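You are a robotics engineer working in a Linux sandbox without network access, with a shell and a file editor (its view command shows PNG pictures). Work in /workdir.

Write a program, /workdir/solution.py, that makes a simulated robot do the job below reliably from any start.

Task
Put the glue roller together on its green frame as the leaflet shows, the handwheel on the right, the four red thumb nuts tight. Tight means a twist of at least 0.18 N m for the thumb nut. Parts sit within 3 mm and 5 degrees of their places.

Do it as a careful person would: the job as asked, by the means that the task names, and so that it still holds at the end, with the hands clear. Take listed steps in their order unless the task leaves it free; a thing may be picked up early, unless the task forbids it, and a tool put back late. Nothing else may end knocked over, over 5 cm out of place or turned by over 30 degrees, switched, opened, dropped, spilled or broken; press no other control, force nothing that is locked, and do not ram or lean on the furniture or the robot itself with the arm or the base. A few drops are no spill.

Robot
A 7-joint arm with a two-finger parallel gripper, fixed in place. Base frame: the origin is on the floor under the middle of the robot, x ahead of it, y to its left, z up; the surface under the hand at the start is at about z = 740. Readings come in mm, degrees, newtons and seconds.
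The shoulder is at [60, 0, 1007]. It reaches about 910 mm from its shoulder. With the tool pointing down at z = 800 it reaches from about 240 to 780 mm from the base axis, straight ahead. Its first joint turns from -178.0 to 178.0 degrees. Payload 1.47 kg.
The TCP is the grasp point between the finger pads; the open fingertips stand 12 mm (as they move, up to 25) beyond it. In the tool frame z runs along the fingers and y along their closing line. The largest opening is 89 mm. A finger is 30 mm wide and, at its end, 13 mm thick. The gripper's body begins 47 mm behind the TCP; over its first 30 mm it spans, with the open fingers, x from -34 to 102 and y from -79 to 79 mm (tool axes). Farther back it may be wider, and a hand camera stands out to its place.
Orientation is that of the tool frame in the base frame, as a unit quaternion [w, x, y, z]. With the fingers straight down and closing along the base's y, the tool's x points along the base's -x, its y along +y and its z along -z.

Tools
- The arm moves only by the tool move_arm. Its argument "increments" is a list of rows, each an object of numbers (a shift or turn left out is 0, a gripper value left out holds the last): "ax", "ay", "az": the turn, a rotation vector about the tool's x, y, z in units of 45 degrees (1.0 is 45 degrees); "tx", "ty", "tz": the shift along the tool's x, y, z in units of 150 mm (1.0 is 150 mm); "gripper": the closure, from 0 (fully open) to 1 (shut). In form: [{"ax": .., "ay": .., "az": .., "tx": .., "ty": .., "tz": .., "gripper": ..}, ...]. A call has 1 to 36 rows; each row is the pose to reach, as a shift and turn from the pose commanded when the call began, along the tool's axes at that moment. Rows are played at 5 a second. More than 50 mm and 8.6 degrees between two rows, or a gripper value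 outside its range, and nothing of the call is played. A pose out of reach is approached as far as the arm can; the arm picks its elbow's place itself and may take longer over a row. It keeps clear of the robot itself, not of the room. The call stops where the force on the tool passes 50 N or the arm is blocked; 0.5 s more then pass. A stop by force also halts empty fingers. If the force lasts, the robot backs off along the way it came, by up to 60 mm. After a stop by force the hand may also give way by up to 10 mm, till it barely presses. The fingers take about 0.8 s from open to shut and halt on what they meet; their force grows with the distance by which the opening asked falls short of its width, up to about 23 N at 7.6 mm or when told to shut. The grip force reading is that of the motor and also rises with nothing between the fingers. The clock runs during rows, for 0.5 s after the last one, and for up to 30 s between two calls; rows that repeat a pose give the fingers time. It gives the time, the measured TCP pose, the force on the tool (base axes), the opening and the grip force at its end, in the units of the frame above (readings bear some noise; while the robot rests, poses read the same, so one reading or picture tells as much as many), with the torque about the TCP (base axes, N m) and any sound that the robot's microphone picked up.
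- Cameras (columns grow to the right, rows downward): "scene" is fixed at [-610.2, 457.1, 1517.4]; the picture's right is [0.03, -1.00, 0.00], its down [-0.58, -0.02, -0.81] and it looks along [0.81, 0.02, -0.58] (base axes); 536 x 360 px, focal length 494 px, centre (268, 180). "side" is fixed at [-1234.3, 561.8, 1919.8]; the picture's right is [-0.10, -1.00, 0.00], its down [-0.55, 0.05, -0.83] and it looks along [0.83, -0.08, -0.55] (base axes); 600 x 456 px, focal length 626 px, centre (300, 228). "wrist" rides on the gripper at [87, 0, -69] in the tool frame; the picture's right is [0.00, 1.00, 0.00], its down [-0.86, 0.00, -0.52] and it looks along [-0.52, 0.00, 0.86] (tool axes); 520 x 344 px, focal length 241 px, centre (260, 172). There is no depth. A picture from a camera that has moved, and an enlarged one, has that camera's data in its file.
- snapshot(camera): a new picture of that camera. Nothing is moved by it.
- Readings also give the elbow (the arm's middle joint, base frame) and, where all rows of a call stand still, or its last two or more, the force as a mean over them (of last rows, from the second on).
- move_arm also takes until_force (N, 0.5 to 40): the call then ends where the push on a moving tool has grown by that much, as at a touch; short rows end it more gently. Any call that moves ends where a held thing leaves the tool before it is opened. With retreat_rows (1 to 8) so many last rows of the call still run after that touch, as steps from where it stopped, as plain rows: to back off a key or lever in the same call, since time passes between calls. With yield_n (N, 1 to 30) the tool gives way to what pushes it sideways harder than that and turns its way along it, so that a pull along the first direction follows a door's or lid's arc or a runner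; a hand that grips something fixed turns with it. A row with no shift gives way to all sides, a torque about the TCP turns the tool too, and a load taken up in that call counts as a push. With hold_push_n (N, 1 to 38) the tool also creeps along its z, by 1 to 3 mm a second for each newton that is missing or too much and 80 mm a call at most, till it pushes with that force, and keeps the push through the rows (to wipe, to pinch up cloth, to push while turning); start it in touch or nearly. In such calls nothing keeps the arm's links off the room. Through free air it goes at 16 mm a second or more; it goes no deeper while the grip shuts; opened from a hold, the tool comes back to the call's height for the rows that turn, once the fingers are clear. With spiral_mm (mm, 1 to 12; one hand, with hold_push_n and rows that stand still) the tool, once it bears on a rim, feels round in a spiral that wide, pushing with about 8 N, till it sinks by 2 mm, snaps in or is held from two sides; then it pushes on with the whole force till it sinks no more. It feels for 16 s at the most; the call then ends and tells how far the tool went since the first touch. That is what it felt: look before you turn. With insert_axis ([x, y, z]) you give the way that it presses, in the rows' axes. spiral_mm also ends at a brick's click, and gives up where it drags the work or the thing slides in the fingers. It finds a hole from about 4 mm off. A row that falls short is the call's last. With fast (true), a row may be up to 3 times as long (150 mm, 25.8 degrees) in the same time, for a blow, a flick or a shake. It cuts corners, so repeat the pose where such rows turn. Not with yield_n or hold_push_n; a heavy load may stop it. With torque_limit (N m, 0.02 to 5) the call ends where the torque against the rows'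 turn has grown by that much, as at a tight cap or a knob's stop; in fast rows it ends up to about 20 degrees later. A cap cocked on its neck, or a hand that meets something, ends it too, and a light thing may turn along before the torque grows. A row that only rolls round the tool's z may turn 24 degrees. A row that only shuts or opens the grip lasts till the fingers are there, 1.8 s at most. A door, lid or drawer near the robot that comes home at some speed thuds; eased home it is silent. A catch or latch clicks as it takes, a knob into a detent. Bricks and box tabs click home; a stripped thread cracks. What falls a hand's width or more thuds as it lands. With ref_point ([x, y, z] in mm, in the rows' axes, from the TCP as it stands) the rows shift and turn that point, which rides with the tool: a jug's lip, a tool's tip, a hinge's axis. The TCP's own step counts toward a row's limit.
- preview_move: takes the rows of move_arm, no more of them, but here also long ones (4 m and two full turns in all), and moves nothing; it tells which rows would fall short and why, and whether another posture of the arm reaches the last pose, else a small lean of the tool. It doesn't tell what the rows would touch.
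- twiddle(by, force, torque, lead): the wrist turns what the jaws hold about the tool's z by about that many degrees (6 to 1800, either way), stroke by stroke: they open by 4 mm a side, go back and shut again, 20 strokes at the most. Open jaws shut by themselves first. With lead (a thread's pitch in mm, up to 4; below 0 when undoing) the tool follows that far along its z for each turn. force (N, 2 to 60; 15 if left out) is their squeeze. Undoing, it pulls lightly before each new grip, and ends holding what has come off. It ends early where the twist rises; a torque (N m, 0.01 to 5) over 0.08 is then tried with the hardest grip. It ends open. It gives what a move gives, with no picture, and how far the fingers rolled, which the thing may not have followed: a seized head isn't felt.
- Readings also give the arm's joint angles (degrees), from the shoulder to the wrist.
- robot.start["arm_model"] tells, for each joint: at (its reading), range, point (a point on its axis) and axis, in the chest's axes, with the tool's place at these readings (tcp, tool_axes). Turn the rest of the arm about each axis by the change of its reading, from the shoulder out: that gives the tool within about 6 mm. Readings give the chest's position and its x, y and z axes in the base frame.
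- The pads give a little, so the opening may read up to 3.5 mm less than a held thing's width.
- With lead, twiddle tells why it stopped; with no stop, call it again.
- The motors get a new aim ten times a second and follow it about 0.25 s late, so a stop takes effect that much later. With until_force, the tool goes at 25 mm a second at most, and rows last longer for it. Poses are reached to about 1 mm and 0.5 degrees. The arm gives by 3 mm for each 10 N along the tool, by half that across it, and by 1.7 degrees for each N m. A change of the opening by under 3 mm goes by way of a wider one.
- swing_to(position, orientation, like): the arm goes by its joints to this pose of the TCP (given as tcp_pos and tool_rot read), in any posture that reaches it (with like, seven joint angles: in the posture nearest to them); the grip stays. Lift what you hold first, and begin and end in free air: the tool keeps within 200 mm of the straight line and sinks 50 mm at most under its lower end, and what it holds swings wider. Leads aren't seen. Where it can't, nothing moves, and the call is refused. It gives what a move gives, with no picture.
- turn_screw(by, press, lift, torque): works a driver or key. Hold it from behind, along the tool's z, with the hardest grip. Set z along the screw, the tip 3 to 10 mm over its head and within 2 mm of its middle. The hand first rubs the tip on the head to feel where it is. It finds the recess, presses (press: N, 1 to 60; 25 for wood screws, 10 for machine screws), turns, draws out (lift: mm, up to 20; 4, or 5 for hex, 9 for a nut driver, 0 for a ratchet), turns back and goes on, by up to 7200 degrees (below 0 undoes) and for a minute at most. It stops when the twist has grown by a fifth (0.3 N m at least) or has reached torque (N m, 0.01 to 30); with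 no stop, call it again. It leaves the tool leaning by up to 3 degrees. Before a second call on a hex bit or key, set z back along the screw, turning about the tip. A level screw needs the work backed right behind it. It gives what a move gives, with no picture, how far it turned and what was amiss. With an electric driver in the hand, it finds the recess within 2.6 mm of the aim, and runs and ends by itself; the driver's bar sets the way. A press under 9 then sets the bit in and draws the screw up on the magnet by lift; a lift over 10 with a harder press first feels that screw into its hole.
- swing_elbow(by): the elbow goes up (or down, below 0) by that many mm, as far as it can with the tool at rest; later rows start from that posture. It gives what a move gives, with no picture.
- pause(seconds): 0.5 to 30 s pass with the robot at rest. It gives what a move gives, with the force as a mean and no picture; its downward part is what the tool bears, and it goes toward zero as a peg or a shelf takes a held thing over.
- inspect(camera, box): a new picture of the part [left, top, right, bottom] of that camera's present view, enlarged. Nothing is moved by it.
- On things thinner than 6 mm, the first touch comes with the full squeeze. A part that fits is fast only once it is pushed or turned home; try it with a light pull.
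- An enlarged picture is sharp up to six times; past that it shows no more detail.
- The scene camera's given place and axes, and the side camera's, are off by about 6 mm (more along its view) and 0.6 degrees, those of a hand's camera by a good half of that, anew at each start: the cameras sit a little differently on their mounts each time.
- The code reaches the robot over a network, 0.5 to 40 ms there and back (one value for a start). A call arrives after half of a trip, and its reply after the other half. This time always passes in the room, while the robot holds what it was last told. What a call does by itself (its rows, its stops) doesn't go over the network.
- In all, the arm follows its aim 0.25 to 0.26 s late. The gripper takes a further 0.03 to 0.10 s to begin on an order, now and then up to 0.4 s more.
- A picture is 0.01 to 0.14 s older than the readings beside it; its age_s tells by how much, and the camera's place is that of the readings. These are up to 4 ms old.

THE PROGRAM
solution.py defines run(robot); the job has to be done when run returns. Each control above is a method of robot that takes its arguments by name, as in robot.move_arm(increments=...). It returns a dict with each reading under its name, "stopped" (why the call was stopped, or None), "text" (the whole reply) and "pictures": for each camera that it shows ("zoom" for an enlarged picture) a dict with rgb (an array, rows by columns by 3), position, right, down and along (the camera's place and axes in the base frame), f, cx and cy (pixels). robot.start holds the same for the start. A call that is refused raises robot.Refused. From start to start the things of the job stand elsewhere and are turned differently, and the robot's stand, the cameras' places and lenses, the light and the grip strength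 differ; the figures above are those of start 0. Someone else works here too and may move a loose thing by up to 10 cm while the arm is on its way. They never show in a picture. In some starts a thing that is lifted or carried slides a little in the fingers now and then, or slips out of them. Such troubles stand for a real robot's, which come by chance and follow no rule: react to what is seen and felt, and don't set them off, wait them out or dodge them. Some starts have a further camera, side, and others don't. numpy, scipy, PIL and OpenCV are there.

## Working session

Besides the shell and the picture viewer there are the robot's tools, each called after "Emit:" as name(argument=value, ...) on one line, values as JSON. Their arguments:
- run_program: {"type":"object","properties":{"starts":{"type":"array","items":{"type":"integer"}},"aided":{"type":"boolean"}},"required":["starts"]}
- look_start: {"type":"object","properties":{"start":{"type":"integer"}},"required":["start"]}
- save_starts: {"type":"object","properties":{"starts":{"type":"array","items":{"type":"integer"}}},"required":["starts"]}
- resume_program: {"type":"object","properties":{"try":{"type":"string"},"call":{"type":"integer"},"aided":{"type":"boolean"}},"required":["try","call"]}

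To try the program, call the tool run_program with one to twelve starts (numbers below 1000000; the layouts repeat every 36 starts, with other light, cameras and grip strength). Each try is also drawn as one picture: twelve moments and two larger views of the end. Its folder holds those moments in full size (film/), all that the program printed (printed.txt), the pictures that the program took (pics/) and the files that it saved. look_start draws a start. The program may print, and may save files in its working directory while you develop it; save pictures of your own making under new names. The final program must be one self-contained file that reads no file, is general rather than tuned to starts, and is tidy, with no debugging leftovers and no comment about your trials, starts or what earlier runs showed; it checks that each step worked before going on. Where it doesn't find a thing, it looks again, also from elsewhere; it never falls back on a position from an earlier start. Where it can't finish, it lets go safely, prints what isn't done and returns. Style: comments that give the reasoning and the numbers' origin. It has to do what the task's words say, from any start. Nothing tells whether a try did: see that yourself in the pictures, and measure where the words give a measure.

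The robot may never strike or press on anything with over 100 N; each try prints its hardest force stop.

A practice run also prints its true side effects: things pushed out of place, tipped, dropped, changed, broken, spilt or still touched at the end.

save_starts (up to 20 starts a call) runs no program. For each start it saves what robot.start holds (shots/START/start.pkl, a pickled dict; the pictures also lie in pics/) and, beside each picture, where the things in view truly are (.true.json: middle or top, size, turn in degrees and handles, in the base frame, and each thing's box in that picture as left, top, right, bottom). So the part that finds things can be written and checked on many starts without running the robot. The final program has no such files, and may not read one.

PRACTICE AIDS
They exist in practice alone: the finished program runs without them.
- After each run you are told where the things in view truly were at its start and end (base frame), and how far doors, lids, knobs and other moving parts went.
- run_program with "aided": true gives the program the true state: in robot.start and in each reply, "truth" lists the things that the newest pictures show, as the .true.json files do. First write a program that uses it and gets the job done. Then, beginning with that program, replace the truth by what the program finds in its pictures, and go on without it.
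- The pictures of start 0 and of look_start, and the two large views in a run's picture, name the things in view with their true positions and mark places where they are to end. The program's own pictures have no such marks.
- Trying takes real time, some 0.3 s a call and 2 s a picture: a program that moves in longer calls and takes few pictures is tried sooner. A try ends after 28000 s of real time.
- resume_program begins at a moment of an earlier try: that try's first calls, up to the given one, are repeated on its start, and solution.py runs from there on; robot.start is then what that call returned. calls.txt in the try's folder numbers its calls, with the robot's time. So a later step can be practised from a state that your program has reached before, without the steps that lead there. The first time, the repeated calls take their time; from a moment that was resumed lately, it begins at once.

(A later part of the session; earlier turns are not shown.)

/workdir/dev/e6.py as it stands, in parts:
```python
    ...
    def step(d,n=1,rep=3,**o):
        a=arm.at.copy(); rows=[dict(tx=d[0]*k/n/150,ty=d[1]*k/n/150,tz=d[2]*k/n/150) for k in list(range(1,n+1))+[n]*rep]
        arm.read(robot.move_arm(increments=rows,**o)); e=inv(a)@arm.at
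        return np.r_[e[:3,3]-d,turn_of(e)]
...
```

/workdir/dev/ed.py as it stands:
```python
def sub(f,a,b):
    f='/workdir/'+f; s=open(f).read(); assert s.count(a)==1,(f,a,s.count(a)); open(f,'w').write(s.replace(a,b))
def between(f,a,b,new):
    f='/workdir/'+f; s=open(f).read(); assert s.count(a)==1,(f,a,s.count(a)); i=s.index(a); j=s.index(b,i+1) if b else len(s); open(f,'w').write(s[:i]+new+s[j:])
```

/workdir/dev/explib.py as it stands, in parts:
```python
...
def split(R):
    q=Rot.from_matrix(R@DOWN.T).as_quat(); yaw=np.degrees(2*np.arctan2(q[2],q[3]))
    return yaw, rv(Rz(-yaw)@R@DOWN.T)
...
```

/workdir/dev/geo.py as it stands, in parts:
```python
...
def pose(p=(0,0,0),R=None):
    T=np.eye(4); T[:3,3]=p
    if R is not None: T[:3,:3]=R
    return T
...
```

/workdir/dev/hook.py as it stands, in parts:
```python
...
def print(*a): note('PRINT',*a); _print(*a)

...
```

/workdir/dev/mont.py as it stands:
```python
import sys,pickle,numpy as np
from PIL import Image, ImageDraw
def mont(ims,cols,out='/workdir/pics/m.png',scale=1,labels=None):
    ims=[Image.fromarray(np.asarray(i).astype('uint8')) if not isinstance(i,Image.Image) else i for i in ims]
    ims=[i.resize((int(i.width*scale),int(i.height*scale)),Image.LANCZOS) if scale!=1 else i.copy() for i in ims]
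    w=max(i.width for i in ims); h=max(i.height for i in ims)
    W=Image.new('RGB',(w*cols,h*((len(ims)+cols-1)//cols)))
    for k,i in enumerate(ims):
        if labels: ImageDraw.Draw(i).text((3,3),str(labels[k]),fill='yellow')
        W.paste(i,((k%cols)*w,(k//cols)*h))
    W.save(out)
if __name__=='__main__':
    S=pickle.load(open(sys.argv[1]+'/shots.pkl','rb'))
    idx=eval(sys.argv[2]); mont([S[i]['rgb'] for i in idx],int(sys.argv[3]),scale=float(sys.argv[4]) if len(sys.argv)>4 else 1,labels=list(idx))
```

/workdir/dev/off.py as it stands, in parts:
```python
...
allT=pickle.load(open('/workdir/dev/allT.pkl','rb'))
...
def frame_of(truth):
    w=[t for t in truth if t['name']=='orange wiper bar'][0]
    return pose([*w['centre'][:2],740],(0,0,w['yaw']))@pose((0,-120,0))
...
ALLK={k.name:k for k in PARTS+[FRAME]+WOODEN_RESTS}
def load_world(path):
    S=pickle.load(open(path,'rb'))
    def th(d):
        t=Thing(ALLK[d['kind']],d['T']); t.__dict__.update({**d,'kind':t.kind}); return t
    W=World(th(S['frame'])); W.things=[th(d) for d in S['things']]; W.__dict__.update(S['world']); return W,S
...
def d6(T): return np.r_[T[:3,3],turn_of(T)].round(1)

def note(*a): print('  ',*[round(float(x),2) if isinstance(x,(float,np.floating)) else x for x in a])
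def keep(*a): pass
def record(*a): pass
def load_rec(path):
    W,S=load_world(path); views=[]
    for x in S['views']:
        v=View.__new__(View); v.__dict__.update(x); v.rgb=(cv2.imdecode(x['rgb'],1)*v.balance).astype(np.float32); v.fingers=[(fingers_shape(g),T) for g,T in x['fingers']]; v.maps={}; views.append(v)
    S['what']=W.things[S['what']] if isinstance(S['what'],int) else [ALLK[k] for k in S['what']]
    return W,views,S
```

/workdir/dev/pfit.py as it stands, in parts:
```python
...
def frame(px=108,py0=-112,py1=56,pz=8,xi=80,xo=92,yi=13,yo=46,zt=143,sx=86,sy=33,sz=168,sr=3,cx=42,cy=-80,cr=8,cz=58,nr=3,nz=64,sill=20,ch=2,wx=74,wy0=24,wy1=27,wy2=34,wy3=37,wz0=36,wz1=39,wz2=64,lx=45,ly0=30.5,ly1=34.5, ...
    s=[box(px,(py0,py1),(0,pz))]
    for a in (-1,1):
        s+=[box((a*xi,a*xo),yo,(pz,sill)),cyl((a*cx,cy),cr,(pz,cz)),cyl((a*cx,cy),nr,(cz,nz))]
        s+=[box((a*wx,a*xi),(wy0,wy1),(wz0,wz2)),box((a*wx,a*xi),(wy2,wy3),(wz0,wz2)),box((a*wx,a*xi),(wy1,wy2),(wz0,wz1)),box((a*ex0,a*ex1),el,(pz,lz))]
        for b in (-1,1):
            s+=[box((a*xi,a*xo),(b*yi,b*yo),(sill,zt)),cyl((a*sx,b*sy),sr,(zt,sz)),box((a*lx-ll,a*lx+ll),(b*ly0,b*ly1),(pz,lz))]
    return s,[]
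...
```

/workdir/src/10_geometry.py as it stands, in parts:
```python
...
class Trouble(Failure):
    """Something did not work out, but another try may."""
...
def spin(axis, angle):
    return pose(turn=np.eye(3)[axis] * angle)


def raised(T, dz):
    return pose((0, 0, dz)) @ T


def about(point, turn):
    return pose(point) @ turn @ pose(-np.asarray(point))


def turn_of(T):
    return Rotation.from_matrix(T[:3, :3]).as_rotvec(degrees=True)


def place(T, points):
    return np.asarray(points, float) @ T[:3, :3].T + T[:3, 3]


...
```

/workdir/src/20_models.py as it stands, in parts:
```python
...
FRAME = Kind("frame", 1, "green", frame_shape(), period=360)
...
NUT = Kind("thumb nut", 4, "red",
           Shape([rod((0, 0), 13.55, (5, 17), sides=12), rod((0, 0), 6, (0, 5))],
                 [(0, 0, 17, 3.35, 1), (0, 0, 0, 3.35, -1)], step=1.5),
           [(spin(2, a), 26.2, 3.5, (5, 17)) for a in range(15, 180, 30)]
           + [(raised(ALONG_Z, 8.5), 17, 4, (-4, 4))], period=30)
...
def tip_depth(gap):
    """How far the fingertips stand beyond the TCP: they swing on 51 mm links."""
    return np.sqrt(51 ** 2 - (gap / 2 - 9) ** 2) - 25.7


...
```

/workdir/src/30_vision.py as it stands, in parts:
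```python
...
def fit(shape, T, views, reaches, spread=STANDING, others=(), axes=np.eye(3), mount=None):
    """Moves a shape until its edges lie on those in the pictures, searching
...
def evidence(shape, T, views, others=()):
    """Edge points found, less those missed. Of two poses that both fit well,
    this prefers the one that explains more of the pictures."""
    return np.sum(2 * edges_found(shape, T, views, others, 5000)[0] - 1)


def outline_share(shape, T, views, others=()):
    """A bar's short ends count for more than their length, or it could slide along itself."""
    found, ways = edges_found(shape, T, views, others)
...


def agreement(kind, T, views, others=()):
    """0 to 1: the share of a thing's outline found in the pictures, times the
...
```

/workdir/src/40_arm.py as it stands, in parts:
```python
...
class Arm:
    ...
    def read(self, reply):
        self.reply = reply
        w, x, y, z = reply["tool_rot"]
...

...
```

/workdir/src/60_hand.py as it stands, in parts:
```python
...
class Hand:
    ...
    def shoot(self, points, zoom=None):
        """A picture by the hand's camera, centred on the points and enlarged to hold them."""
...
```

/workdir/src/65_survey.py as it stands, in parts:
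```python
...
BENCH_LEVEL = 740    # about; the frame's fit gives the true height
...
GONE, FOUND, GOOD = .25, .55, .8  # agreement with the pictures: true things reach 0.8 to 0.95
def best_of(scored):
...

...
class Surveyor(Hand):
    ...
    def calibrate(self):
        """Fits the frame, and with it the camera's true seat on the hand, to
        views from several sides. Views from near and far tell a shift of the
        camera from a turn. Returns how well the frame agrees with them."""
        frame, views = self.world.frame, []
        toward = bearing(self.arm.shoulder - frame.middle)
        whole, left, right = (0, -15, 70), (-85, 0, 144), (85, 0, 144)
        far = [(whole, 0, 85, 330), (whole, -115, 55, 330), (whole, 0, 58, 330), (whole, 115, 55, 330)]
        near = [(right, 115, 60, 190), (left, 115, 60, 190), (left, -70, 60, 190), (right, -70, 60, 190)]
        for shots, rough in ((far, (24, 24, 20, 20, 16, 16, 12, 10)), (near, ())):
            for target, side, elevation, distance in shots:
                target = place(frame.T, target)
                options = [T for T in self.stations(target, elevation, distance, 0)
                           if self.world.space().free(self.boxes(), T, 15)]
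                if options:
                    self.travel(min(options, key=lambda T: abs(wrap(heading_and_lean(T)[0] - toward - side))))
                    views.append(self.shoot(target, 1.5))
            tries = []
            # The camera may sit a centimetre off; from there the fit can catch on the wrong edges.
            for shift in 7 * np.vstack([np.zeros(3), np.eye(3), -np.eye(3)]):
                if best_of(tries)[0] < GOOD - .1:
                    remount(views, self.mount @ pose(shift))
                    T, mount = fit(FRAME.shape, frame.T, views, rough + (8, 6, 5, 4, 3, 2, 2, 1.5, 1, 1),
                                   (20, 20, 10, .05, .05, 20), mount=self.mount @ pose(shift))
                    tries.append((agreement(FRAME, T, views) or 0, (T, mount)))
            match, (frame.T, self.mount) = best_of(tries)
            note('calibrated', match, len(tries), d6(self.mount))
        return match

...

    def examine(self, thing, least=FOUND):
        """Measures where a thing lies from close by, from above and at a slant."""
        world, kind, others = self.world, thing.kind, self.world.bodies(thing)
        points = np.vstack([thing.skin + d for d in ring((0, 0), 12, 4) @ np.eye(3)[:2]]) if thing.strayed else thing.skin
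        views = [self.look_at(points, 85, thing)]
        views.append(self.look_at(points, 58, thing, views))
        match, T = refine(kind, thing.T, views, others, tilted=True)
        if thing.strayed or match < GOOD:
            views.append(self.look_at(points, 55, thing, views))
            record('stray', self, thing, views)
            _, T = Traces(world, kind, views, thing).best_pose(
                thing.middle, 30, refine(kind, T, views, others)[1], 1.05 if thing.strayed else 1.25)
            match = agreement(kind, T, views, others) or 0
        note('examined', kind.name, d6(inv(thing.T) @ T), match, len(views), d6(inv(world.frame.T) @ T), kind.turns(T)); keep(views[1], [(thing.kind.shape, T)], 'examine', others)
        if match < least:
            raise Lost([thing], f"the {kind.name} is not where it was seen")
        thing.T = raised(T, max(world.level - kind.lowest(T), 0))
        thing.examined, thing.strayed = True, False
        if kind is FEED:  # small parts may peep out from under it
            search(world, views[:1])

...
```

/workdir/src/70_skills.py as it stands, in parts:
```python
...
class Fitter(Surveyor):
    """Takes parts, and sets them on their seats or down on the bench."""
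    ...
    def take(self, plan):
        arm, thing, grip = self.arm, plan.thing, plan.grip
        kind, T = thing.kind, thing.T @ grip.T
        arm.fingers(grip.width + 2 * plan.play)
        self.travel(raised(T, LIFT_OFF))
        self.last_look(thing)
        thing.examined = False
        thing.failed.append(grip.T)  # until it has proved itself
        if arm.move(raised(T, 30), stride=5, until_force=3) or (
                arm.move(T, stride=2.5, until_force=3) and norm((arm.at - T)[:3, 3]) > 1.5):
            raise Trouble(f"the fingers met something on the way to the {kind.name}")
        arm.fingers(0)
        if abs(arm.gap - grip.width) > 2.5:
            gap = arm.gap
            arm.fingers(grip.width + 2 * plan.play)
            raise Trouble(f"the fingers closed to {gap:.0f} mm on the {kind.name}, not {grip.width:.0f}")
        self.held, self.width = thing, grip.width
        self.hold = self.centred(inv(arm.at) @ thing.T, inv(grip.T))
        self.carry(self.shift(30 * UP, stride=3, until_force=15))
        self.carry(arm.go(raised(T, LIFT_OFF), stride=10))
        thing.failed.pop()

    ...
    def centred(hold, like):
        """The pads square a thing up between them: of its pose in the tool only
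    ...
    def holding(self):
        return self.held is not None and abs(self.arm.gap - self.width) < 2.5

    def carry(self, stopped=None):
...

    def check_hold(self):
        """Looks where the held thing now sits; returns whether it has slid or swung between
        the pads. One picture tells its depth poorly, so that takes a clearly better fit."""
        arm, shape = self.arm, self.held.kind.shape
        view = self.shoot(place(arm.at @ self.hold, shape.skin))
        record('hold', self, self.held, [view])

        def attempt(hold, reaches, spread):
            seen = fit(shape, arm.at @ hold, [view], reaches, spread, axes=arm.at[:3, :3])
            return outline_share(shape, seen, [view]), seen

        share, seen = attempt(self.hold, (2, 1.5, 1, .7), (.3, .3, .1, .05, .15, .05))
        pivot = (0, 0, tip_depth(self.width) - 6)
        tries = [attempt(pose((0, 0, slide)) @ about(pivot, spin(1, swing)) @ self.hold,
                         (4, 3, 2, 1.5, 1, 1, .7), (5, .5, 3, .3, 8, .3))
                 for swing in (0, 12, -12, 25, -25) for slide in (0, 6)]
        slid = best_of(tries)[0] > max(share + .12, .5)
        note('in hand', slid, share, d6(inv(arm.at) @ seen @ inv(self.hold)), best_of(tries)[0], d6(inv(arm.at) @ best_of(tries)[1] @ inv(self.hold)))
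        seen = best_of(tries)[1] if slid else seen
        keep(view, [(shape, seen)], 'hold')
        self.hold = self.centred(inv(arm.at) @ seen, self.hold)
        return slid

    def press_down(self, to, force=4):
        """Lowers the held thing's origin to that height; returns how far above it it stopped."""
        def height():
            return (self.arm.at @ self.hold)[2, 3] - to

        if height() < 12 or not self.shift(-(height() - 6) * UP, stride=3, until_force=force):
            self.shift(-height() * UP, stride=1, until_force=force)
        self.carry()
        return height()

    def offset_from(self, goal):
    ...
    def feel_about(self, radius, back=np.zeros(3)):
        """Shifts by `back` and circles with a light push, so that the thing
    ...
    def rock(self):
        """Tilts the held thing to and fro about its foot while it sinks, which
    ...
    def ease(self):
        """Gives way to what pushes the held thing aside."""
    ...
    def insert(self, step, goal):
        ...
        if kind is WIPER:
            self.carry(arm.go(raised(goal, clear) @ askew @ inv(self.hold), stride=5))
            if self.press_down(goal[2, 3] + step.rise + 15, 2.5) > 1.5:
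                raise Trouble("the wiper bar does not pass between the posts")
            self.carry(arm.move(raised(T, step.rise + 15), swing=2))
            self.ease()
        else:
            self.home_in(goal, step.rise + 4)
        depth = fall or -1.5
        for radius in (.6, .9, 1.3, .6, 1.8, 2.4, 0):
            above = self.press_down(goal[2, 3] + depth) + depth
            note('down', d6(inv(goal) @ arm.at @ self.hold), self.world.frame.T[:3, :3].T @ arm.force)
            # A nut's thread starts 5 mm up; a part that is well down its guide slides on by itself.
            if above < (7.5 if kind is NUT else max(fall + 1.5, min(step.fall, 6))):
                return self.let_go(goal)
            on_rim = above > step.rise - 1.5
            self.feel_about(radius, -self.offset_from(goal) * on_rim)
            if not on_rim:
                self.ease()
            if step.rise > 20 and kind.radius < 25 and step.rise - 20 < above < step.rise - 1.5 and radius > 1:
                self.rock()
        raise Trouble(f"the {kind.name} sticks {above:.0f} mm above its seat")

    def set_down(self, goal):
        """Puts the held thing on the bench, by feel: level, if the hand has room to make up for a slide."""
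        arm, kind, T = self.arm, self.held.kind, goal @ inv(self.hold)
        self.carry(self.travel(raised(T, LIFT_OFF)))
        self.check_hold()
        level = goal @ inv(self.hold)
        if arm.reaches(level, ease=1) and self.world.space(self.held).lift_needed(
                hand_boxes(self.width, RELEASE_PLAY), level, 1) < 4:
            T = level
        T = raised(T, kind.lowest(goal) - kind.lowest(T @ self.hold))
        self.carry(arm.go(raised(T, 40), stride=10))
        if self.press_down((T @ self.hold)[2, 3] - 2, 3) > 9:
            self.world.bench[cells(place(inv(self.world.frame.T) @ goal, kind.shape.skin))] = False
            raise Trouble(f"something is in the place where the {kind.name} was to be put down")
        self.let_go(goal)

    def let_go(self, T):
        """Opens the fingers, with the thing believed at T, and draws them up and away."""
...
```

View /workdir/pics/m.png

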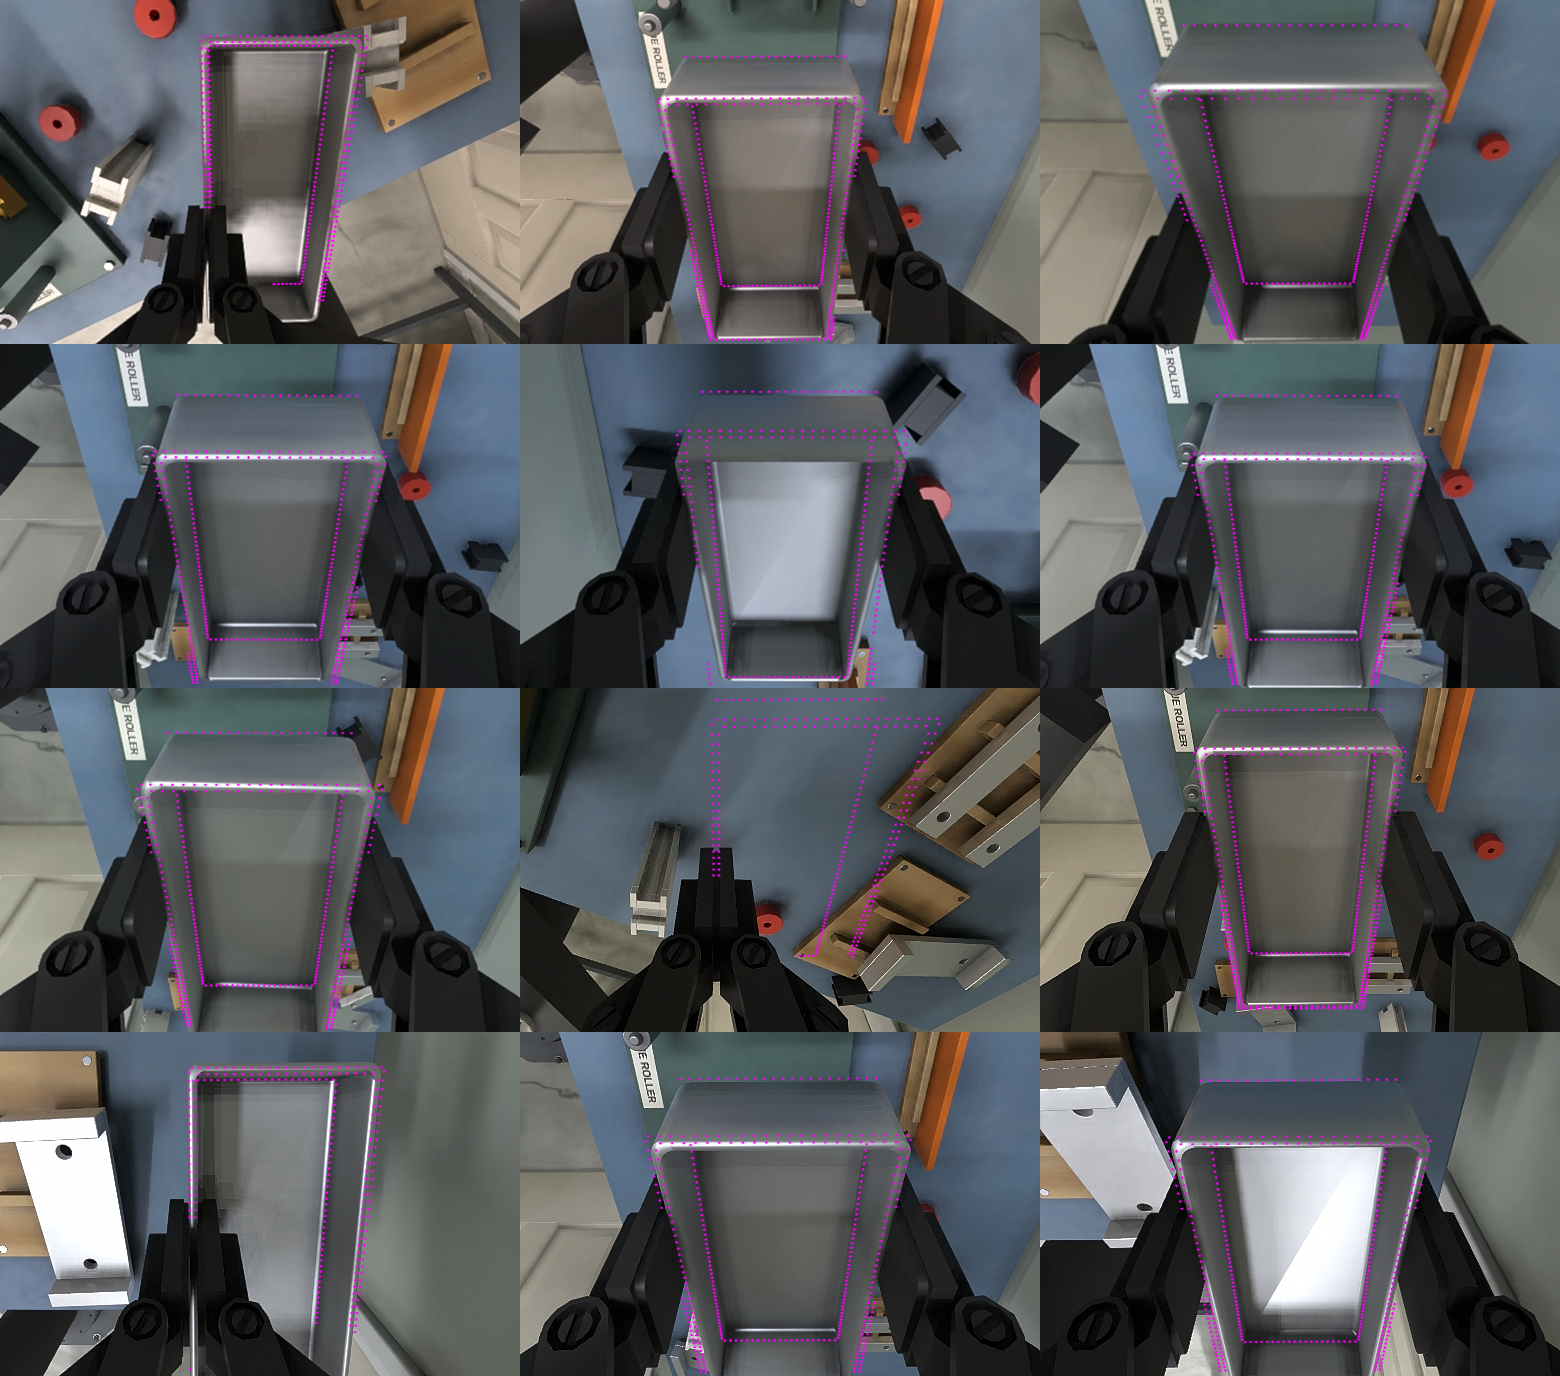

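```bash
cd /workdir && cat > dev/hold2.py <<'E'
from off import *
out=[]
for f in sorted(glob.glob('/workdir/runs/023*/rec*_hold.pkl')):
    W,views,S=load_rec(f); th=S['what']; shape=th.kind.shape; view=views[0]
    at,hold=S['at'],S['hold']
    tr=sorted((t for t in S['truth'] or [] if t['name']==th.kind.name),key=lambda t:norm(t['centre']-at[:3,3]))
    if not tr or norm(tr[0]['centre']-at[:3,3])>120: continue
    def attempt(h,reaches,spread):
        seen=fit(shape,at@h,[view],reaches,spread,axes=at[:3,:3])
        return outline_share(shape,seen,[view]),evidence(shape,seen,[view]),inv(at)@seen
    tight=attempt(hold,(2,1.5,1,.7),(.3,.3,.1,.05,.15,.05))
    pivot=(0,0,tip_depth(S['width'])-6)
    tries=[attempt(pose((0,0,slide))@about(pivot,spin(1,swing))@hold,(4,3,2,1.5,1,1,.7),(5,.5,3,.3,8,.3)) for swing in (0,6,-6,12,-12,25,-25) for slide in (0,6)]
    out.append(dict(f=f[13:-9],kind=th.kind.name,at=at,hold=hold,width=S['width'],true=place(inv(at),tr[0]['centre']),tilt=tr[0]['tilt'],tight=tight,tries=tries))
pickle.dump(out,open('/workdir/dev/hold2.pkl','wb')); print(len(out))
E
cd dev && time python3 hold2.py && cat > hold3.py <<'E'
from off import *
R=pickle.load(open('/workdir/dev/hold2.pkl','rb'))
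for r in R:
    k=ALLK[r['kind']]; mid=lambda h:place(h,k.shape.middle)
    sw=lambda h:turn_of(h@inv(r['hold']))[1]
    b=max(r['tries'],key=lambda t:t[0])
    e0=(r['true']-mid(r['hold']))[[0,2]]
    if norm(e0)>1.5 or b[0]>r['tight'][0]+.1:
        down=r['at'][2,:3]*-1; c=place(r['hold'],k.centre)-(0,0,tip_depth(r['width'])-6)
        print(r['f'][10:],r['kind'][:9],'true',e0.round(1),'tilt',r['tilt'],'lever %.0f'%np.cross(c,down)[1],'| %.2f'%r['tight'][0],'-> %.2f'%b[0],(mid(b[2])-mid(r['hold']))[[0,2]].round(1),'sw %.1f'%sw(b[2]))
E
python3 hold3.py
```

```text
105
107/rec006 glue trou true [-0.  -0.3] tilt 1 lever -15 | 0.57 -> 0.72 [-0.5  5.7] sw 0.7
107/rec011 feed tabl true [ 1.  -0.9] tilt 1 lever 1 | 0.60 -> 0.91 [0.9 0.7] sw -0.7
112/rec008 steel glu true [-0.3 -1.5] tilt 45 lever -1 | 0.88 -> 0.89 [ 0.2 -0.5] sw 0.1
112/rec009 feed tabl true [-1.3 -1.9] tilt 0 lever -9 | 0.89 -> 0.89 [-0.9 -0.1] sw 0.1
112/rec012 white spa true [-0.1 -0.3] tilt 1 lever 1 | 0.62 -> 0.82 [0.3 1. ] sw -0.8
112/rec014 white spa true [-0.6 -0.6] tilt 0 lever 1 | 0.63 -> 0.78 [0.  1.1] sw -0.2
112/rec016 rubber ro true [ 0.4 -0.2] tilt 9 lever -2 | 0.68 -> 0.89 [-0.2  1.4] sw 0.0
53/rec003 glue trou true [0.3 1.4] tilt 1 lever -27 | 0.49 -> 0.68 [-0.7  3.1] sw -6.1
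53/rec004 glue trou true [-1.8 -0.1] tilt 0 lever 35 | 0.43 -> 0.61 [  2.7 -12. ] sw -29.5
53/rec005 glue trou true [-5.2 14.3] tilt 32 lever 33 | 0.21 -> 0.47 [-0.1 18.9] sw 25.8
53/rec006 glue trou true [-0.5  3.1] tilt 4 lever 35 | 0.48 -> 0.63 [ 1.  -6.8] sw -8.9
53/rec007 glue trou true [-1.7  9.9] tilt 13 lever 34 | 0.32 -> 0.69 [-1.5  9.5] sw 13.8
53/rec008 glue trou true [-0.8  2.3] tilt 2 lever 35 | 0.61 -> 0.56 [-0.4 -5.8] sw -9.7
53/rec010 feed tabl true [ 0.1 -0.1] tilt 0 lever -0 | 0.49 -> 0.85 [0.3 1.9] sw -0.6
53/rec013 orange wi true [-1.1 -1. ] tilt 0 lever 21 | 0.86 -> 0.99 [-0.6  0.4] sw 0.9
53/rec021 white spa true [-1.4 -0.7] tilt 0 lever -0 | 0.82 -> 0.83 [-0.6  0.7] sw -0.2
53/rec022 rubber ro true [-1.1 -0.1] tilt 9 lever 1 | 0.85 -> 0.96 [-0.2  0.4] sw 0.5
63/rec002 brass bea true [-7.3  2.3] tilt 94 lever 6 | 0.22 -> 0.88 [-6.7 13.7] sw 4.9
63/rec006 glue trou true [-0.5  0.5] tilt 0 lever -35 | 0.49 -> 0.80 [-1.9  2.2] sw 0.1
63/rec011 glue trou true [0.6 0.8] tilt 2 lever 28 | 0.40 -> 0.63 [-1.5  5.1] sw -0.5
63/rec012 steel glu true [-0.  -0.1] tilt 9 lever -0 | 0.77 -> 0.88 [-0.4  0.5] sw 0.1
63/rec013 feed tabl true [0.5 0.2] tilt 0 lever -28 | 0.55 -> 0.93 [0.6 1.5] sw -0.3
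74/rec007 brass bea true [0.7 0.6] tilt 0 lever -0 | 0.68 -> 0.93 [0.3 2.2] sw -0.4
74/rec008 glue trou true [ 1.1 -0.8] tilt 0 lever 1 | 0.44 -> 0.65 [0.6 4.2] sw 0.4
74/rec014 glue trou true [-0.7  0.5] tilt 90 lever -9 | 0.36 -> 0.62 [-1.6  1.2] sw -0.2
74/rec020 glue trou true [-1.1  1.3] tilt 2 lever 28 | 0.65 -> 0.72 [-0.6  0.1] sw 0.0
74/rec031 white spa true [-0.3 -0.9] tilt 0 lever -0 | 0.71 -> 0.82 [-0.8  4. ] sw -3.1
74/rec039 black bea true [2.  0.4] tilt 0 lever 0 | 0.58 -> 1.00 [0.9 3. ] sw -0.4
74/rec048 bridge ba true [ 0.7 -0.6] tilt 2 lever -46 | 0.60 -> 1.00 [0.6 0.6] sw -0.5
74/rec056 thumb nut true [-0.   0.2] tilt 90 lever -0 | 0.38 -> 0.94 [-0.2  1.7] sw 1.5
74/rec058 thumb nut true [-63.6  24.6] tilt 0 lever -0 | 0.92 -> 0.94 [-0.3  0.2] sw -0.2
74/rec064 thumb nut true [-1.1 -1.1] tilt 176 lever 10 | 0.69 -> 0.76 [-1.5  1.3] sw 3.5
74/rec065 thumb nut true [1.6 0.3] tilt 90 lever 9 | 0.35 -> 0.72 [1.2 2.4] sw 16.0
74/rec066 thumb nut true [0.7 0.5] tilt 0 lever 7 | 0.53 -> 0.89 [ 2.4 -0.5] sw 0.1
84/rec002 brass bea true [ 0.7 -1.5] tilt 0 lever 0 | 0.87 -> 0.87 [-0.3  1.2] sw -0.1
84/rec003 brass bea true [-0.3 -2.6] tilt 0 lever -0 | 0.81 -> 0.83 [-1.4  1.3] sw -0.3
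84/rec004 brass bea true [ 0.8 -1.7] tilt 0 lever 0 | 0.88 -> 0.88 [0.2 0.7] sw -0.1
84/rec005 brass bea true [-0.1  1. ] tilt 0 lever -1 | 0.45 -> 0.84 [-1.1  4.3] sw -0.2
84/rec006 brass bea true [ 0.8 -2.5] tilt 0 lever -0 | 0.89 -> 0.88 [-0.1  0.6] sw -0.1
84/rec007 brass bea true [ 0.  -1.9] tilt 0 lever -1 | 0.88 -> 0.87 [-0.6  1. ] sw -0.3
84/rec008 brass bea true [ 0.4 -1.9] tilt 0 lever -1 | 0.88 -> 0.86 [-0.4  0.9] sw -0.0
84/rec009 brass bea true [ 0.2 -2. ] tilt 0 lever -1 | 0.87 -> 0.87 [-0.8  1.1] sw -0.2
84/rec010 brass bea true [ 0.3 -2. ] tilt 0 lever -1 | 0.88 -> 0.87 [-0.   1.1] sw -0.2
96/rec005 brass bea true [-0.2  2.8] tilt 0 lever 0 | 0.64 -> 0.93 [-0.   3.6] sw 0.3
96/rec015 feed tabl true [-0.2  0.9] tilt 1 lever 1 | 0.69 -> 0.88 [0.2 1.1] sw 0.2
96/rec021 orange wi true [1.1 4.1] tilt 4 lever 21 | 0.78 -> 0.96 [1.3 1. ] sw 2.6
96/rec024 white spa true [-0.1  0.3] tilt 0 lever -1 | 0.63 -> 0.81 [0.5 1.1] sw -0.1
96/rec025 white spa true [-0.5  4.5] tilt 93 lever 5 | 0.50 -> 0.86 [0.4 4. ] sw 3.4
96/rec027 white spa true [0.3 0.5] tilt 1 lever -5 | 0.71 -> 0.84 [0.5 0.7] sw 0.1
98/rec004 brass bea true [-0.8  3. ] tilt 0 lever -1 | 0.46 -> 0.89 [-0.2  2.9] sw -0.4
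98/rec005 brass bea true [0.1 0.5] tilt 0 lever 1 | 0.62 -> 0.92 [1.3 0.7] sw 0.1
98/rec006 glue trou true [0.1 0.5] tilt 0 lever 7 | 0.65 -> 0.81 [-1.4  2.2] sw 0.4
98/rec007 glue trou true [-1.   3.1] tilt 3 lever 28 | 0.59 -> 0.68 [-1.   2.2] sw 2.1
98/rec008 glue trou true [-1.   1.8] tilt 2 lever 28 | 0.49 -> 0.80 [-1.2  2.8] sw 1.8
98/rec011 glue trou true [-0.8  3.5] tilt 3 lever 28 | 0.51 -> 0.64 [ 1.4 -0.2] sw 3.7
98/rec012 glue trou true [-0.8  1.3] tilt 1 lever 28 | 0.66 -> 0.73 [-0.7  3.3] sw 1.6
98/rec014 steel glu true [-0.8  0.4] tilt 10 lever 2 | 0.74 -> 0.89 [-0.3  0.6] sw 0.1
98/rec016 feed tabl true [-0.7 -1.5] tilt 1 lever 35 | 0.79 -> 0.96 [-0.6 -1.2] sw -1.0
real	0m58.706s
user	0m53.939s
sys	0m1.432s
```

```bash
cd /workdir/dev && cat > lv.py <<'E'
from off import *
for d in sorted(glob.glob('/workdir/runs/02[23]*')):
    if not glob.glob(d+'/state0.pkl'): continue
    W,S=load_world(d+'/state0.pkl'); s=int(d.split('start')[1]); F=frame_of(allT[s%36])
    cal=[l for l in open(d+'/log.txt') if l.startswith('calibrated')]
    z=[t['centre'][2] for t in allT[s%36] if 'trough' in t['name']]
    print(d[14:],round(W.level,2),d6(inv(F)@W.frame.T),d6(S['job']['mount']),cal[-1][:18] if cal else '',z)
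E
python3 lv.py; sed -n 1,30p ../runs/023_start84/log.txt | grep -v '^#' | cut -c1-200; ls ../runs/023_start84/pics | head -20
```

```text
022_start101 740.74 [-0.4 -0.4  0.7  0.   0.  -0. ] [-1.8 -1.3  1.2 -0.2 -0.3 -0. ]  [754.0]
022_start52 739.59 [-0.6  0.3 -0.4  0.   0.   0. ] [-5.8 -0.5  5.7 -0.3  0.4  0. ]  [754.0]
022_start66 738.89 [ 1.1 -0.5 -1.1 -0.  -0.  -0. ] [-2.6  0.8 -0.2  0.1 -0.2 -0.1]  [754.0]
022_start74 739.84 [ 0.5 -0.4 -0.2  0.  -0.   0. ] [ 0.1 -0.7 -1.8 -0.5  0.3 -0.1]  [754.0]
022_start79 740.08 [-0.6 -0.9  0.1 -0.   0.  -0. ] [-1.3 -1.6 -7.8 -0.1 -0.1 -0.2]  [754.0]
022_start83 739.41 [-0.  -0.7 -0.6  0.   0.  -0.1] [ 2.1  0.4 -0.3  0.1 -0.  -0.1]  [754.0]
022_start87 739.71 [ 0.6 -0.1 -0.3 -0.   0.  -0. ] [ 1.  -0.2 -2.9 -0.   0.  -0.1]  [754.0]
022_start92 740.22 [ 0.4 -0.   0.2  0.   0.  -0. ] [ 0.7  0.7  1.8 -0.3  0.1  0.1]  [754.0]
022_start94 739.59 [-0.6 -0.7 -0.4 -0.   0.  -0. ] [-0.5 -2.4  0.6 -0.1 -0.1  0.2]  [754.0]
022_start96 740.69 [-0.  -0.2  0.7  0.   0.1 -0. ] [ 0.6  2.5 -2.2 -0.1 -0.2  0.1]  [754.0]
022_start98 740.32 [ 0.7  0.4  0.3  0.  -0.  -0. ] [ 0.1 -0.7  5.2  0.1 -0.1  0.3]  [754.0]
023_start107 739.44 [-0.5 -0.7 -0.6  0.   0.  -0. ] [ 5.3 -3.4 -7.8  0.1  0.1  0.3] calibrated 0.82 1  [754.0]
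023_start112 739.71 [ 0.3  0.1 -0.3 -0.   0.   0. ] [ 0.8 -3.9  9.3 -0.1 -0.1  0. ] calibrated 0.78 1  [754.0]
023_start53 739.51 [-0.1  0.5 -0.5  0.   0.  -0.1] [-2.8 -1.6 -6.6 -0.8  0.1 -0.2] calibrated 0.8 1 [ [754.0]
023_start63 739.91 [-0.4 -0.3 -0.1  0.   0.  -0. ] [ 3.2 -4.  -3.5 -0.1  0.1  0.2] calibrated 0.82 1  [754.0]
023_start74 739.27 [ 0.5 -0.4 -0.7 -0.   0.  -0. ] [ 0.1 -0.7 -1.3 -0.5  0.3 -0.1] calibrated 0.81 1  [754.0]
023_start84 737.88 [ 0.5 -0.5 -2.1 -0.   0.   0. ] [-0.4  1.8  4.6 -0.3 -0.1 -0.3] calibrated 0.8 1 [ [754.0]
023_start96 740.45 [-0.1 -0.3  0.4  0.   0.  -0. ] [ 0.3  2.4 -1.9 -0.1 -0.1  0.1] calibrated 0.85 1  [754.0]
023_start98 740.0 [ 0.7  0.4 -0.   0.  -0.   0. ] [ 0.1 -0.9  5.4  0.  -0.1  0.2] calibrated 0.86 1  [754.0]
elbow 136.76 -> 56.45
elbow 77.0 -> 50.93
calibrated 0.82 1 [-0.0, 1.7, 4.5, -0.3, -0.2, -0.2]
calibrated 0.8 1 [-0.4, 1.8, 4.6, -0.3, -0.1, -0.3]
found 22 lacks [] [-0.4, 1.8, 4.6, -0.3, -0.1, -0.3]
== brass bearing block 71.5
checkpoint 0 call 52 real 383
examined brass bearing block [-0.2, -0.0, -0.0, -0.0, 0.0, -0.0] 0.87 2 [-33.0, -143.3, -0.0, -0.0, -0.0, 71.5] 0
plan brass bearing block seat 15.94 5 20
last look [-0.6, 0.2, -0.0, -0.0, 0.0, -0.2] 0.95
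DROP brass bearing block lift [-31.7, -142.7, 86.2, -0.3, -2.8, 71.6]
SOUND heard: thud
PRINT brass bearing block: the brass bearing block slipped out of the fingers
examined brass bearing block [-0.6, -0.1, 0.0, -0.0, -0.0, -0.2] 0.95 3 [-31.9, -143.6, 0.0, -0.0, -0.0, 68.6] 0
FIND ['brass bearing block'] -> [('brass bearing block', [-31.9, -143.6, 0.0, -0.0, -0.0, 68.6])]
plan brass bearing block seat 15.93 5 20
last look [-0.0, 0.4, -0.0, -0.0, 0.0, 0.0] 0.95
in hand False 0.87 [0.7, 0.0, 0.1, -0.0, -0.0, 0.0] 0.87 [-0.2, 0.1, 1.2, -0.0, -0.2, 0.0]
fall 36.01
home [0.16 0.74 0.  ]
home [ 0.16 -0.06  0.  ]
home [-0.74 -0.46  0.  ]
000_scene.json
000_scene.png
000_side.json
000_side.png
000_wrist.json
000_wrist.png
002_scene.json
002_scene.png
003_side.json
003_side.png
006_zoom.json
006_zoom.png
010_zoom.json
010_zoom.png
011_zoom.json
011_zoom.png
013_zoom.json
013_zoom.png
014_zoom.json
014_zoom.png
```

```bash
cd /workdir/dev && sed -i "s|    pivot=(0,0,tip_depth(S\['width'\])-6)|    mid=[attempt(hold,(3,2,1.5,1,1,.7),(a,.3,a,.1,b,.1)) for a,b in ((.6,.5),(1,1),(1.5,2))]\n&|; s|tight=tight,|tight=tight,mid=mid,|" hold2.py && python3 hold2.py && cat > hold3.py <<'E'
from off import *
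R=pickle.load(open('/workdir/dev/hold2.pkl','rb'))
R=[r for r in R if 'start84' not in r['f'] and norm(r['true']-place(r['hold'],ALLK[r['kind']].shape.middle))<30]
def ev(name,pick,show=False):
    E=[]
    for r in R:
        k=ALLK[r['kind']]; h=Fitter.centred(pick(r),r['hold']); e=(r['true']-place(h,k.shape.middle))[[0,2]]; E.append(e)
        if show and (abs(e[0])>1.5 or abs(e[1])>2.5): print('   ',r['f'][10:],r['kind'][:9],e.round(1),'before',(r['true']-place(r['hold'],k.shape.middle))[[0,2]].round(1),'sw %.1f'%turn_of(h@inv(r['hold']))[1])
    E=np.array(E); print(name,'median',np.median(np.abs(E),0),'x>1.5',(np.abs(E[:,0])>1.5).sum(),'z>2.5',(np.abs(E[:,1])>2.5).sum(),'mean',E.mean(0))
best=lambda T:max(T,key=lambda t:t[0])
def plaus(r):
    k=ALLK[r['kind']]; c=place(r['hold'],k.centre)-(0,0,tip_depth(r['width'])-6); lever=np.cross(c,-r['at'][2,:3])[1]
    out=[]
    for t in r['tries']:
        sw=turn_of(t[2]@inv(r['hold']))[1]
        if sw*lever>-40: out.append(t)
    return out or [r['tight']]
ev('none',lambda r:r['hold']); ev('tight',lambda r:r['tight'][2]); 
for i in range(3): ev('mid%d'%i,lambda r:r['mid'][i][2])
ev('free',lambda r:best(r['tries'])[2])
ev('now',lambda r:best(r['tries'])[2] if best(r['tries'])[0]>max(r['tight'][0]+.12,.5) else r['tight'][2],1)
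for i in range(3):
  for m in (.08,.12):
    ev('vs mid%d %.2f'%(i,m),lambda r:best(plaus(r))[2] if best(plaus(r))[0]>max(r['tight'][0]+m,r['mid'][i][0]+m,.45) else r['tight'][2],i==1 and m==.12)
E
python3 hold3.py
```

```text
105
none median [0.53 0.58] x>1.5 6 z>2.5 9 mean [-0.28  0.4 ]
tight median [0.51 0.66] x>1.5 6 z>2.5 9 mean [-0.37  0.38]
mid0 median [0.43 0.94] x>1.5 5 z>2.5 8 mean [-0.24  0.04]
mid1 median [0.5  1.06] x>1.5 4 z>2.5 7 mean [-0.18 -0.18]
mid2 median [0.49 1.19] x>1.5 4 z>2.5 7 mean [-0.14 -0.26]
free median [0.52 1.37] x>1.5 7 z>2.5 16 mean [-0.03 -0.84]
    107/rec006 glue trou [ 0.5 -6.1] before [-0.  -0.3] sw 0.7
    53/rec004 glue trou [-4.5 11.9] before [-1.8 -0.1] sw -29.5
    53/rec005 glue trou [-5.3 14.2] before [-5.2 14.3] sw -0.0
    53/rec006 glue trou [-1.4  9.9] before [-0.5  3.1] sw -8.9
    63/rec002 brass bea [ -0.5 -11.4] before [-7.3  2.3] sw 4.9
    63/rec011 glue trou [ 2.1 -4.3] before [0.6 0.8] sw -0.5
    74/rec008 glue trou [ 0.6 -5. ] before [ 1.1 -0.8] sw 0.4
    74/rec039 black bea [ 1.  -2.6] before [2.  0.4] sw -0.4
    74/rec066 thumb nut [-1.7  1. ] before [0.7 0.5] sw 0.1
    96/rec021 orange wi [-0.2  3.1] before [1.1 4.1] sw 2.6
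    98/rec006 glue trou [ 1.5 -1.7] before [0.1 0.5] sw 0.4
    98/rec007 glue trou [-1.1  3.1] before [-1.   3.1] sw -0.0
    98/rec011 glue trou [-2.2  3.7] before [-0.8  3.5] sw 3.7
now median [0.53 0.81] x>1.5 6 z>2.5 11 mean [-0.32 -0.28]
vs mid0 0.08 median [0.48 0.78] x>1.5 2 z>2.5 11 mean [-0.26 -0.52]
vs mid0 0.12 median [0.47 0.7 ] x>1.5 2 z>2.5 10 mean [-0.3  -0.22]
vs mid1 0.08 median [0.48 0.7 ] x>1.5 2 z>2.5 10 mean [-0.29 -0.2 ]
    53/rec004 glue trou [-1.7 -0.1] before [-1.8 -0.1] sw 0.0
    53/rec005 glue trou [-5.3 14.2] before [-5.2 14.3] sw -0.0
    53/rec006 glue trou [-0.3  3.1] before [-0.5  3.1] sw 0.1
    63/rec002 brass bea [ -0.5 -11.4] before [-7.3  2.3] sw 4.9
    74/rec008 glue trou [ 0.6 -5. ] before [ 1.1 -0.8] sw 0.4
    74/rec039 black bea [ 1.  -2.6] before [2.  0.4] sw -0.4
    96/rec021 orange wi [1.1 4.1] before [1.1 4.1] sw 0.0
    98/rec004 brass bea [-0.1  3.1] before [-0.8  3. ] sw 0.0
    98/rec007 glue trou [-1.1  3.1] before [-1.   3.1] sw -0.0
    98/rec011 glue trou [-0.8  3.5] before [-0.8  3.5] sw -0.0
vs mid1 0.12 median [0.46 0.7 ] x>1.5 2 z>2.5 9 mean [-0.29 -0.12]
vs mid2 0.08 median [0.51 0.69] x>1.5 3 z>2.5 8 mean [-0.28 -0.13]
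vs mid2 0.12 median [0.51 0.68] x>1.5 3 z>2.5 7 mean [-0.28 -0.08]
```

```bash
cd /workdir && cat > /tmp/e.py <<'E'
exec(open('dev/ed.py').read())
f='src/70_skills.py'
between(f,"    def check_hold(self):","    def press_down(",'''    def check_hold(self):
        """Looks where the held thing now sits; returns whether it has slid or swung between
        the pads. One picture tells its depth poorly, so that takes a clearly better fit."""
        arm, kind = self.arm, self.held.kind
        view = self.shoot(place(arm.at @ self.hold, kind.shape.skin))
        record('hold', self, self.held, [view])

        def attempt(hold, spread, reaches=(4, 3, 2, 1.5, 1, 1, .7)):
            seen = fit(kind.shape, arm.at @ hold, [view], reaches, spread, axes=arm.at[:3, :3])
            return outline_share(kind.shape, seen, [view]), inv(arm.at) @ seen

        kept = attempt(self.hold, (.3, .3, .1, .05, .15, .05), (2, 1.5, 1, .7))
        nudged = attempt(self.hold, (1, .3, 1, .1, 1, .1), (3, 2, 1.5, 1, 1, .7))
        pivot = (0, 0, tip_depth(self.width) - 6)
        tries = [attempt(pose((0, 0, slide)) @ about(pivot, spin(1, swing)) @ self.hold, (5, .5, 3, .3, 8, .3))
                 for swing in (0, 12, -12, 25, -25) for slide in (0, 6)]
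        # Its weight may swing a thing down, but not up.
        lever = np.cross(arm.at[2, :3], place(self.hold, kind.centre) - pivot)[1]
        moved = best_of([t for t in tries if turn_of(t[1] @ inv(self.hold))[1] * lever < 40])
        slid = moved[0] > max(kept[0], nudged[0], .33) + .12
        note('in hand', slid, kept[0], nudged[0], moved[0], moved[0] and d6(moved[1] @ inv(self.hold)))
        self.hold = self.centred((moved if slid else kept)[1], self.hold)
        keep(view, [(kind.shape, arm.at @ self.hold)], 'hold')
        return slid

''')
sub(f,"abs(self.arm.gap - self.width) < 2.5\n","abs(self.arm.gap - self.width) < min(2.5, self.width / 2)\n")
sub(f,"if abs(arm.gap - grip.width) > 2.5:","if abs(arm.gap - grip.width) > min(2.5, grip.width / 2):")
between(f,"        depth = fall or -1.5\n","    def set_down(",'''        # A nut's thread starts 5 mm up; a part that is well down its guide slides on by itself.
        depth = fall + 1 if fall else -1.5
        enough = 7.5 if kind is NUT else max(depth + 3, min(step.fall, 6))
        for radius in (.6, .9, 1.3, .6, 1.8, 2.4, .9, 0):
            above = self.press_down(goal[2, 3] + depth, 4 + 3 * (radius > 1)) + depth
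            note('down', d6(inv(goal) @ arm.at @ self.hold), self.world.frame.T[:3, :3].T @ arm.force)
            if above < enough or not radius:
                break
            on_rim = above > step.rise - 1.5
            self.feel_about(radius, -self.offset_from(goal) * on_rim)
            if not on_rim:
                self.ease()
            if step.rise > 20 and kind.radius < 25 and step.rise - 20 < above < step.rise - 1.5 and radius > 1:
                self.rock()
        # If it is well within its guides, only the fingers may be what jams it. A look will tell.
        if above > step.rise - min(.3 * step.rise, 15):
            raise Trouble(f"the {kind.name} sticks {above:.0f} mm above its seat")
        self.let_go(goal)

''')
f='src/65_survey.py'
sub(f,"""            tries = []
            # The camera may sit a centimetre off; from there the fit can catch on the wrong edges.
""","""            tries = []
            # The camera may sit a centimetre off; from there the fit can catch on the wrong edges.
""")
sub(f,"""            note('calibrated', match, len(tries), d6(self.mount))
""","""            note('calibrated', match, len(tries), d6(self.mount), self.world.level)
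        # The pictures tell the height to about 2 mm. Within that, the given one is the better.
        if abs(self.world.level - BENCH_LEVEL) < 3:
            frame.T, self.mount = fit(FRAME.shape, raised(frame.T, BENCH_LEVEL - self.world.level), views,
                                      (4, 3, 2, 1.5, 1, 1), (20, 20, .01, .05, .05, 20), mount=self.mount)
            note('levelled', agreement(FRAME, frame.T, views), d6(self.mount), self.world.level)
""")
sub(f,"        if match < least:\n","        if match < (least if len(views) > 2 else FOUND):\n")
sub(f,"def examine(self, thing, least=FOUND):","def examine(self, thing, least=GOOD - .1):")
E
python3 /tmp/e.py; grep -h '^examined' runs/02[23]*/log.txt | sed 's/\[[^]]*\]//g' | awk '{n=NF; if ($(n-1)==3 || $n==3) print}' | sort -k5 | awk '{print}' | grep -E ' 0\.[56][0-9]? ' | sort | uniq -c | head -40
```

```text
      1 examined brass bearing block  0.59 3  1
      1 examined glue trough  0.6 3  2
      2 examined white spacer block  0.5 3  1
      1 examined white spacer block  0.51 3  1
      1 examined white spacer block  0.52 3  1
      1 examined white spacer block  0.55 3  1
      1 examined white spacer block  0.62 3  1
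      1 examined white spacer block  0.64 3  1
      1 examined white spacer block  0.69 3  1
```

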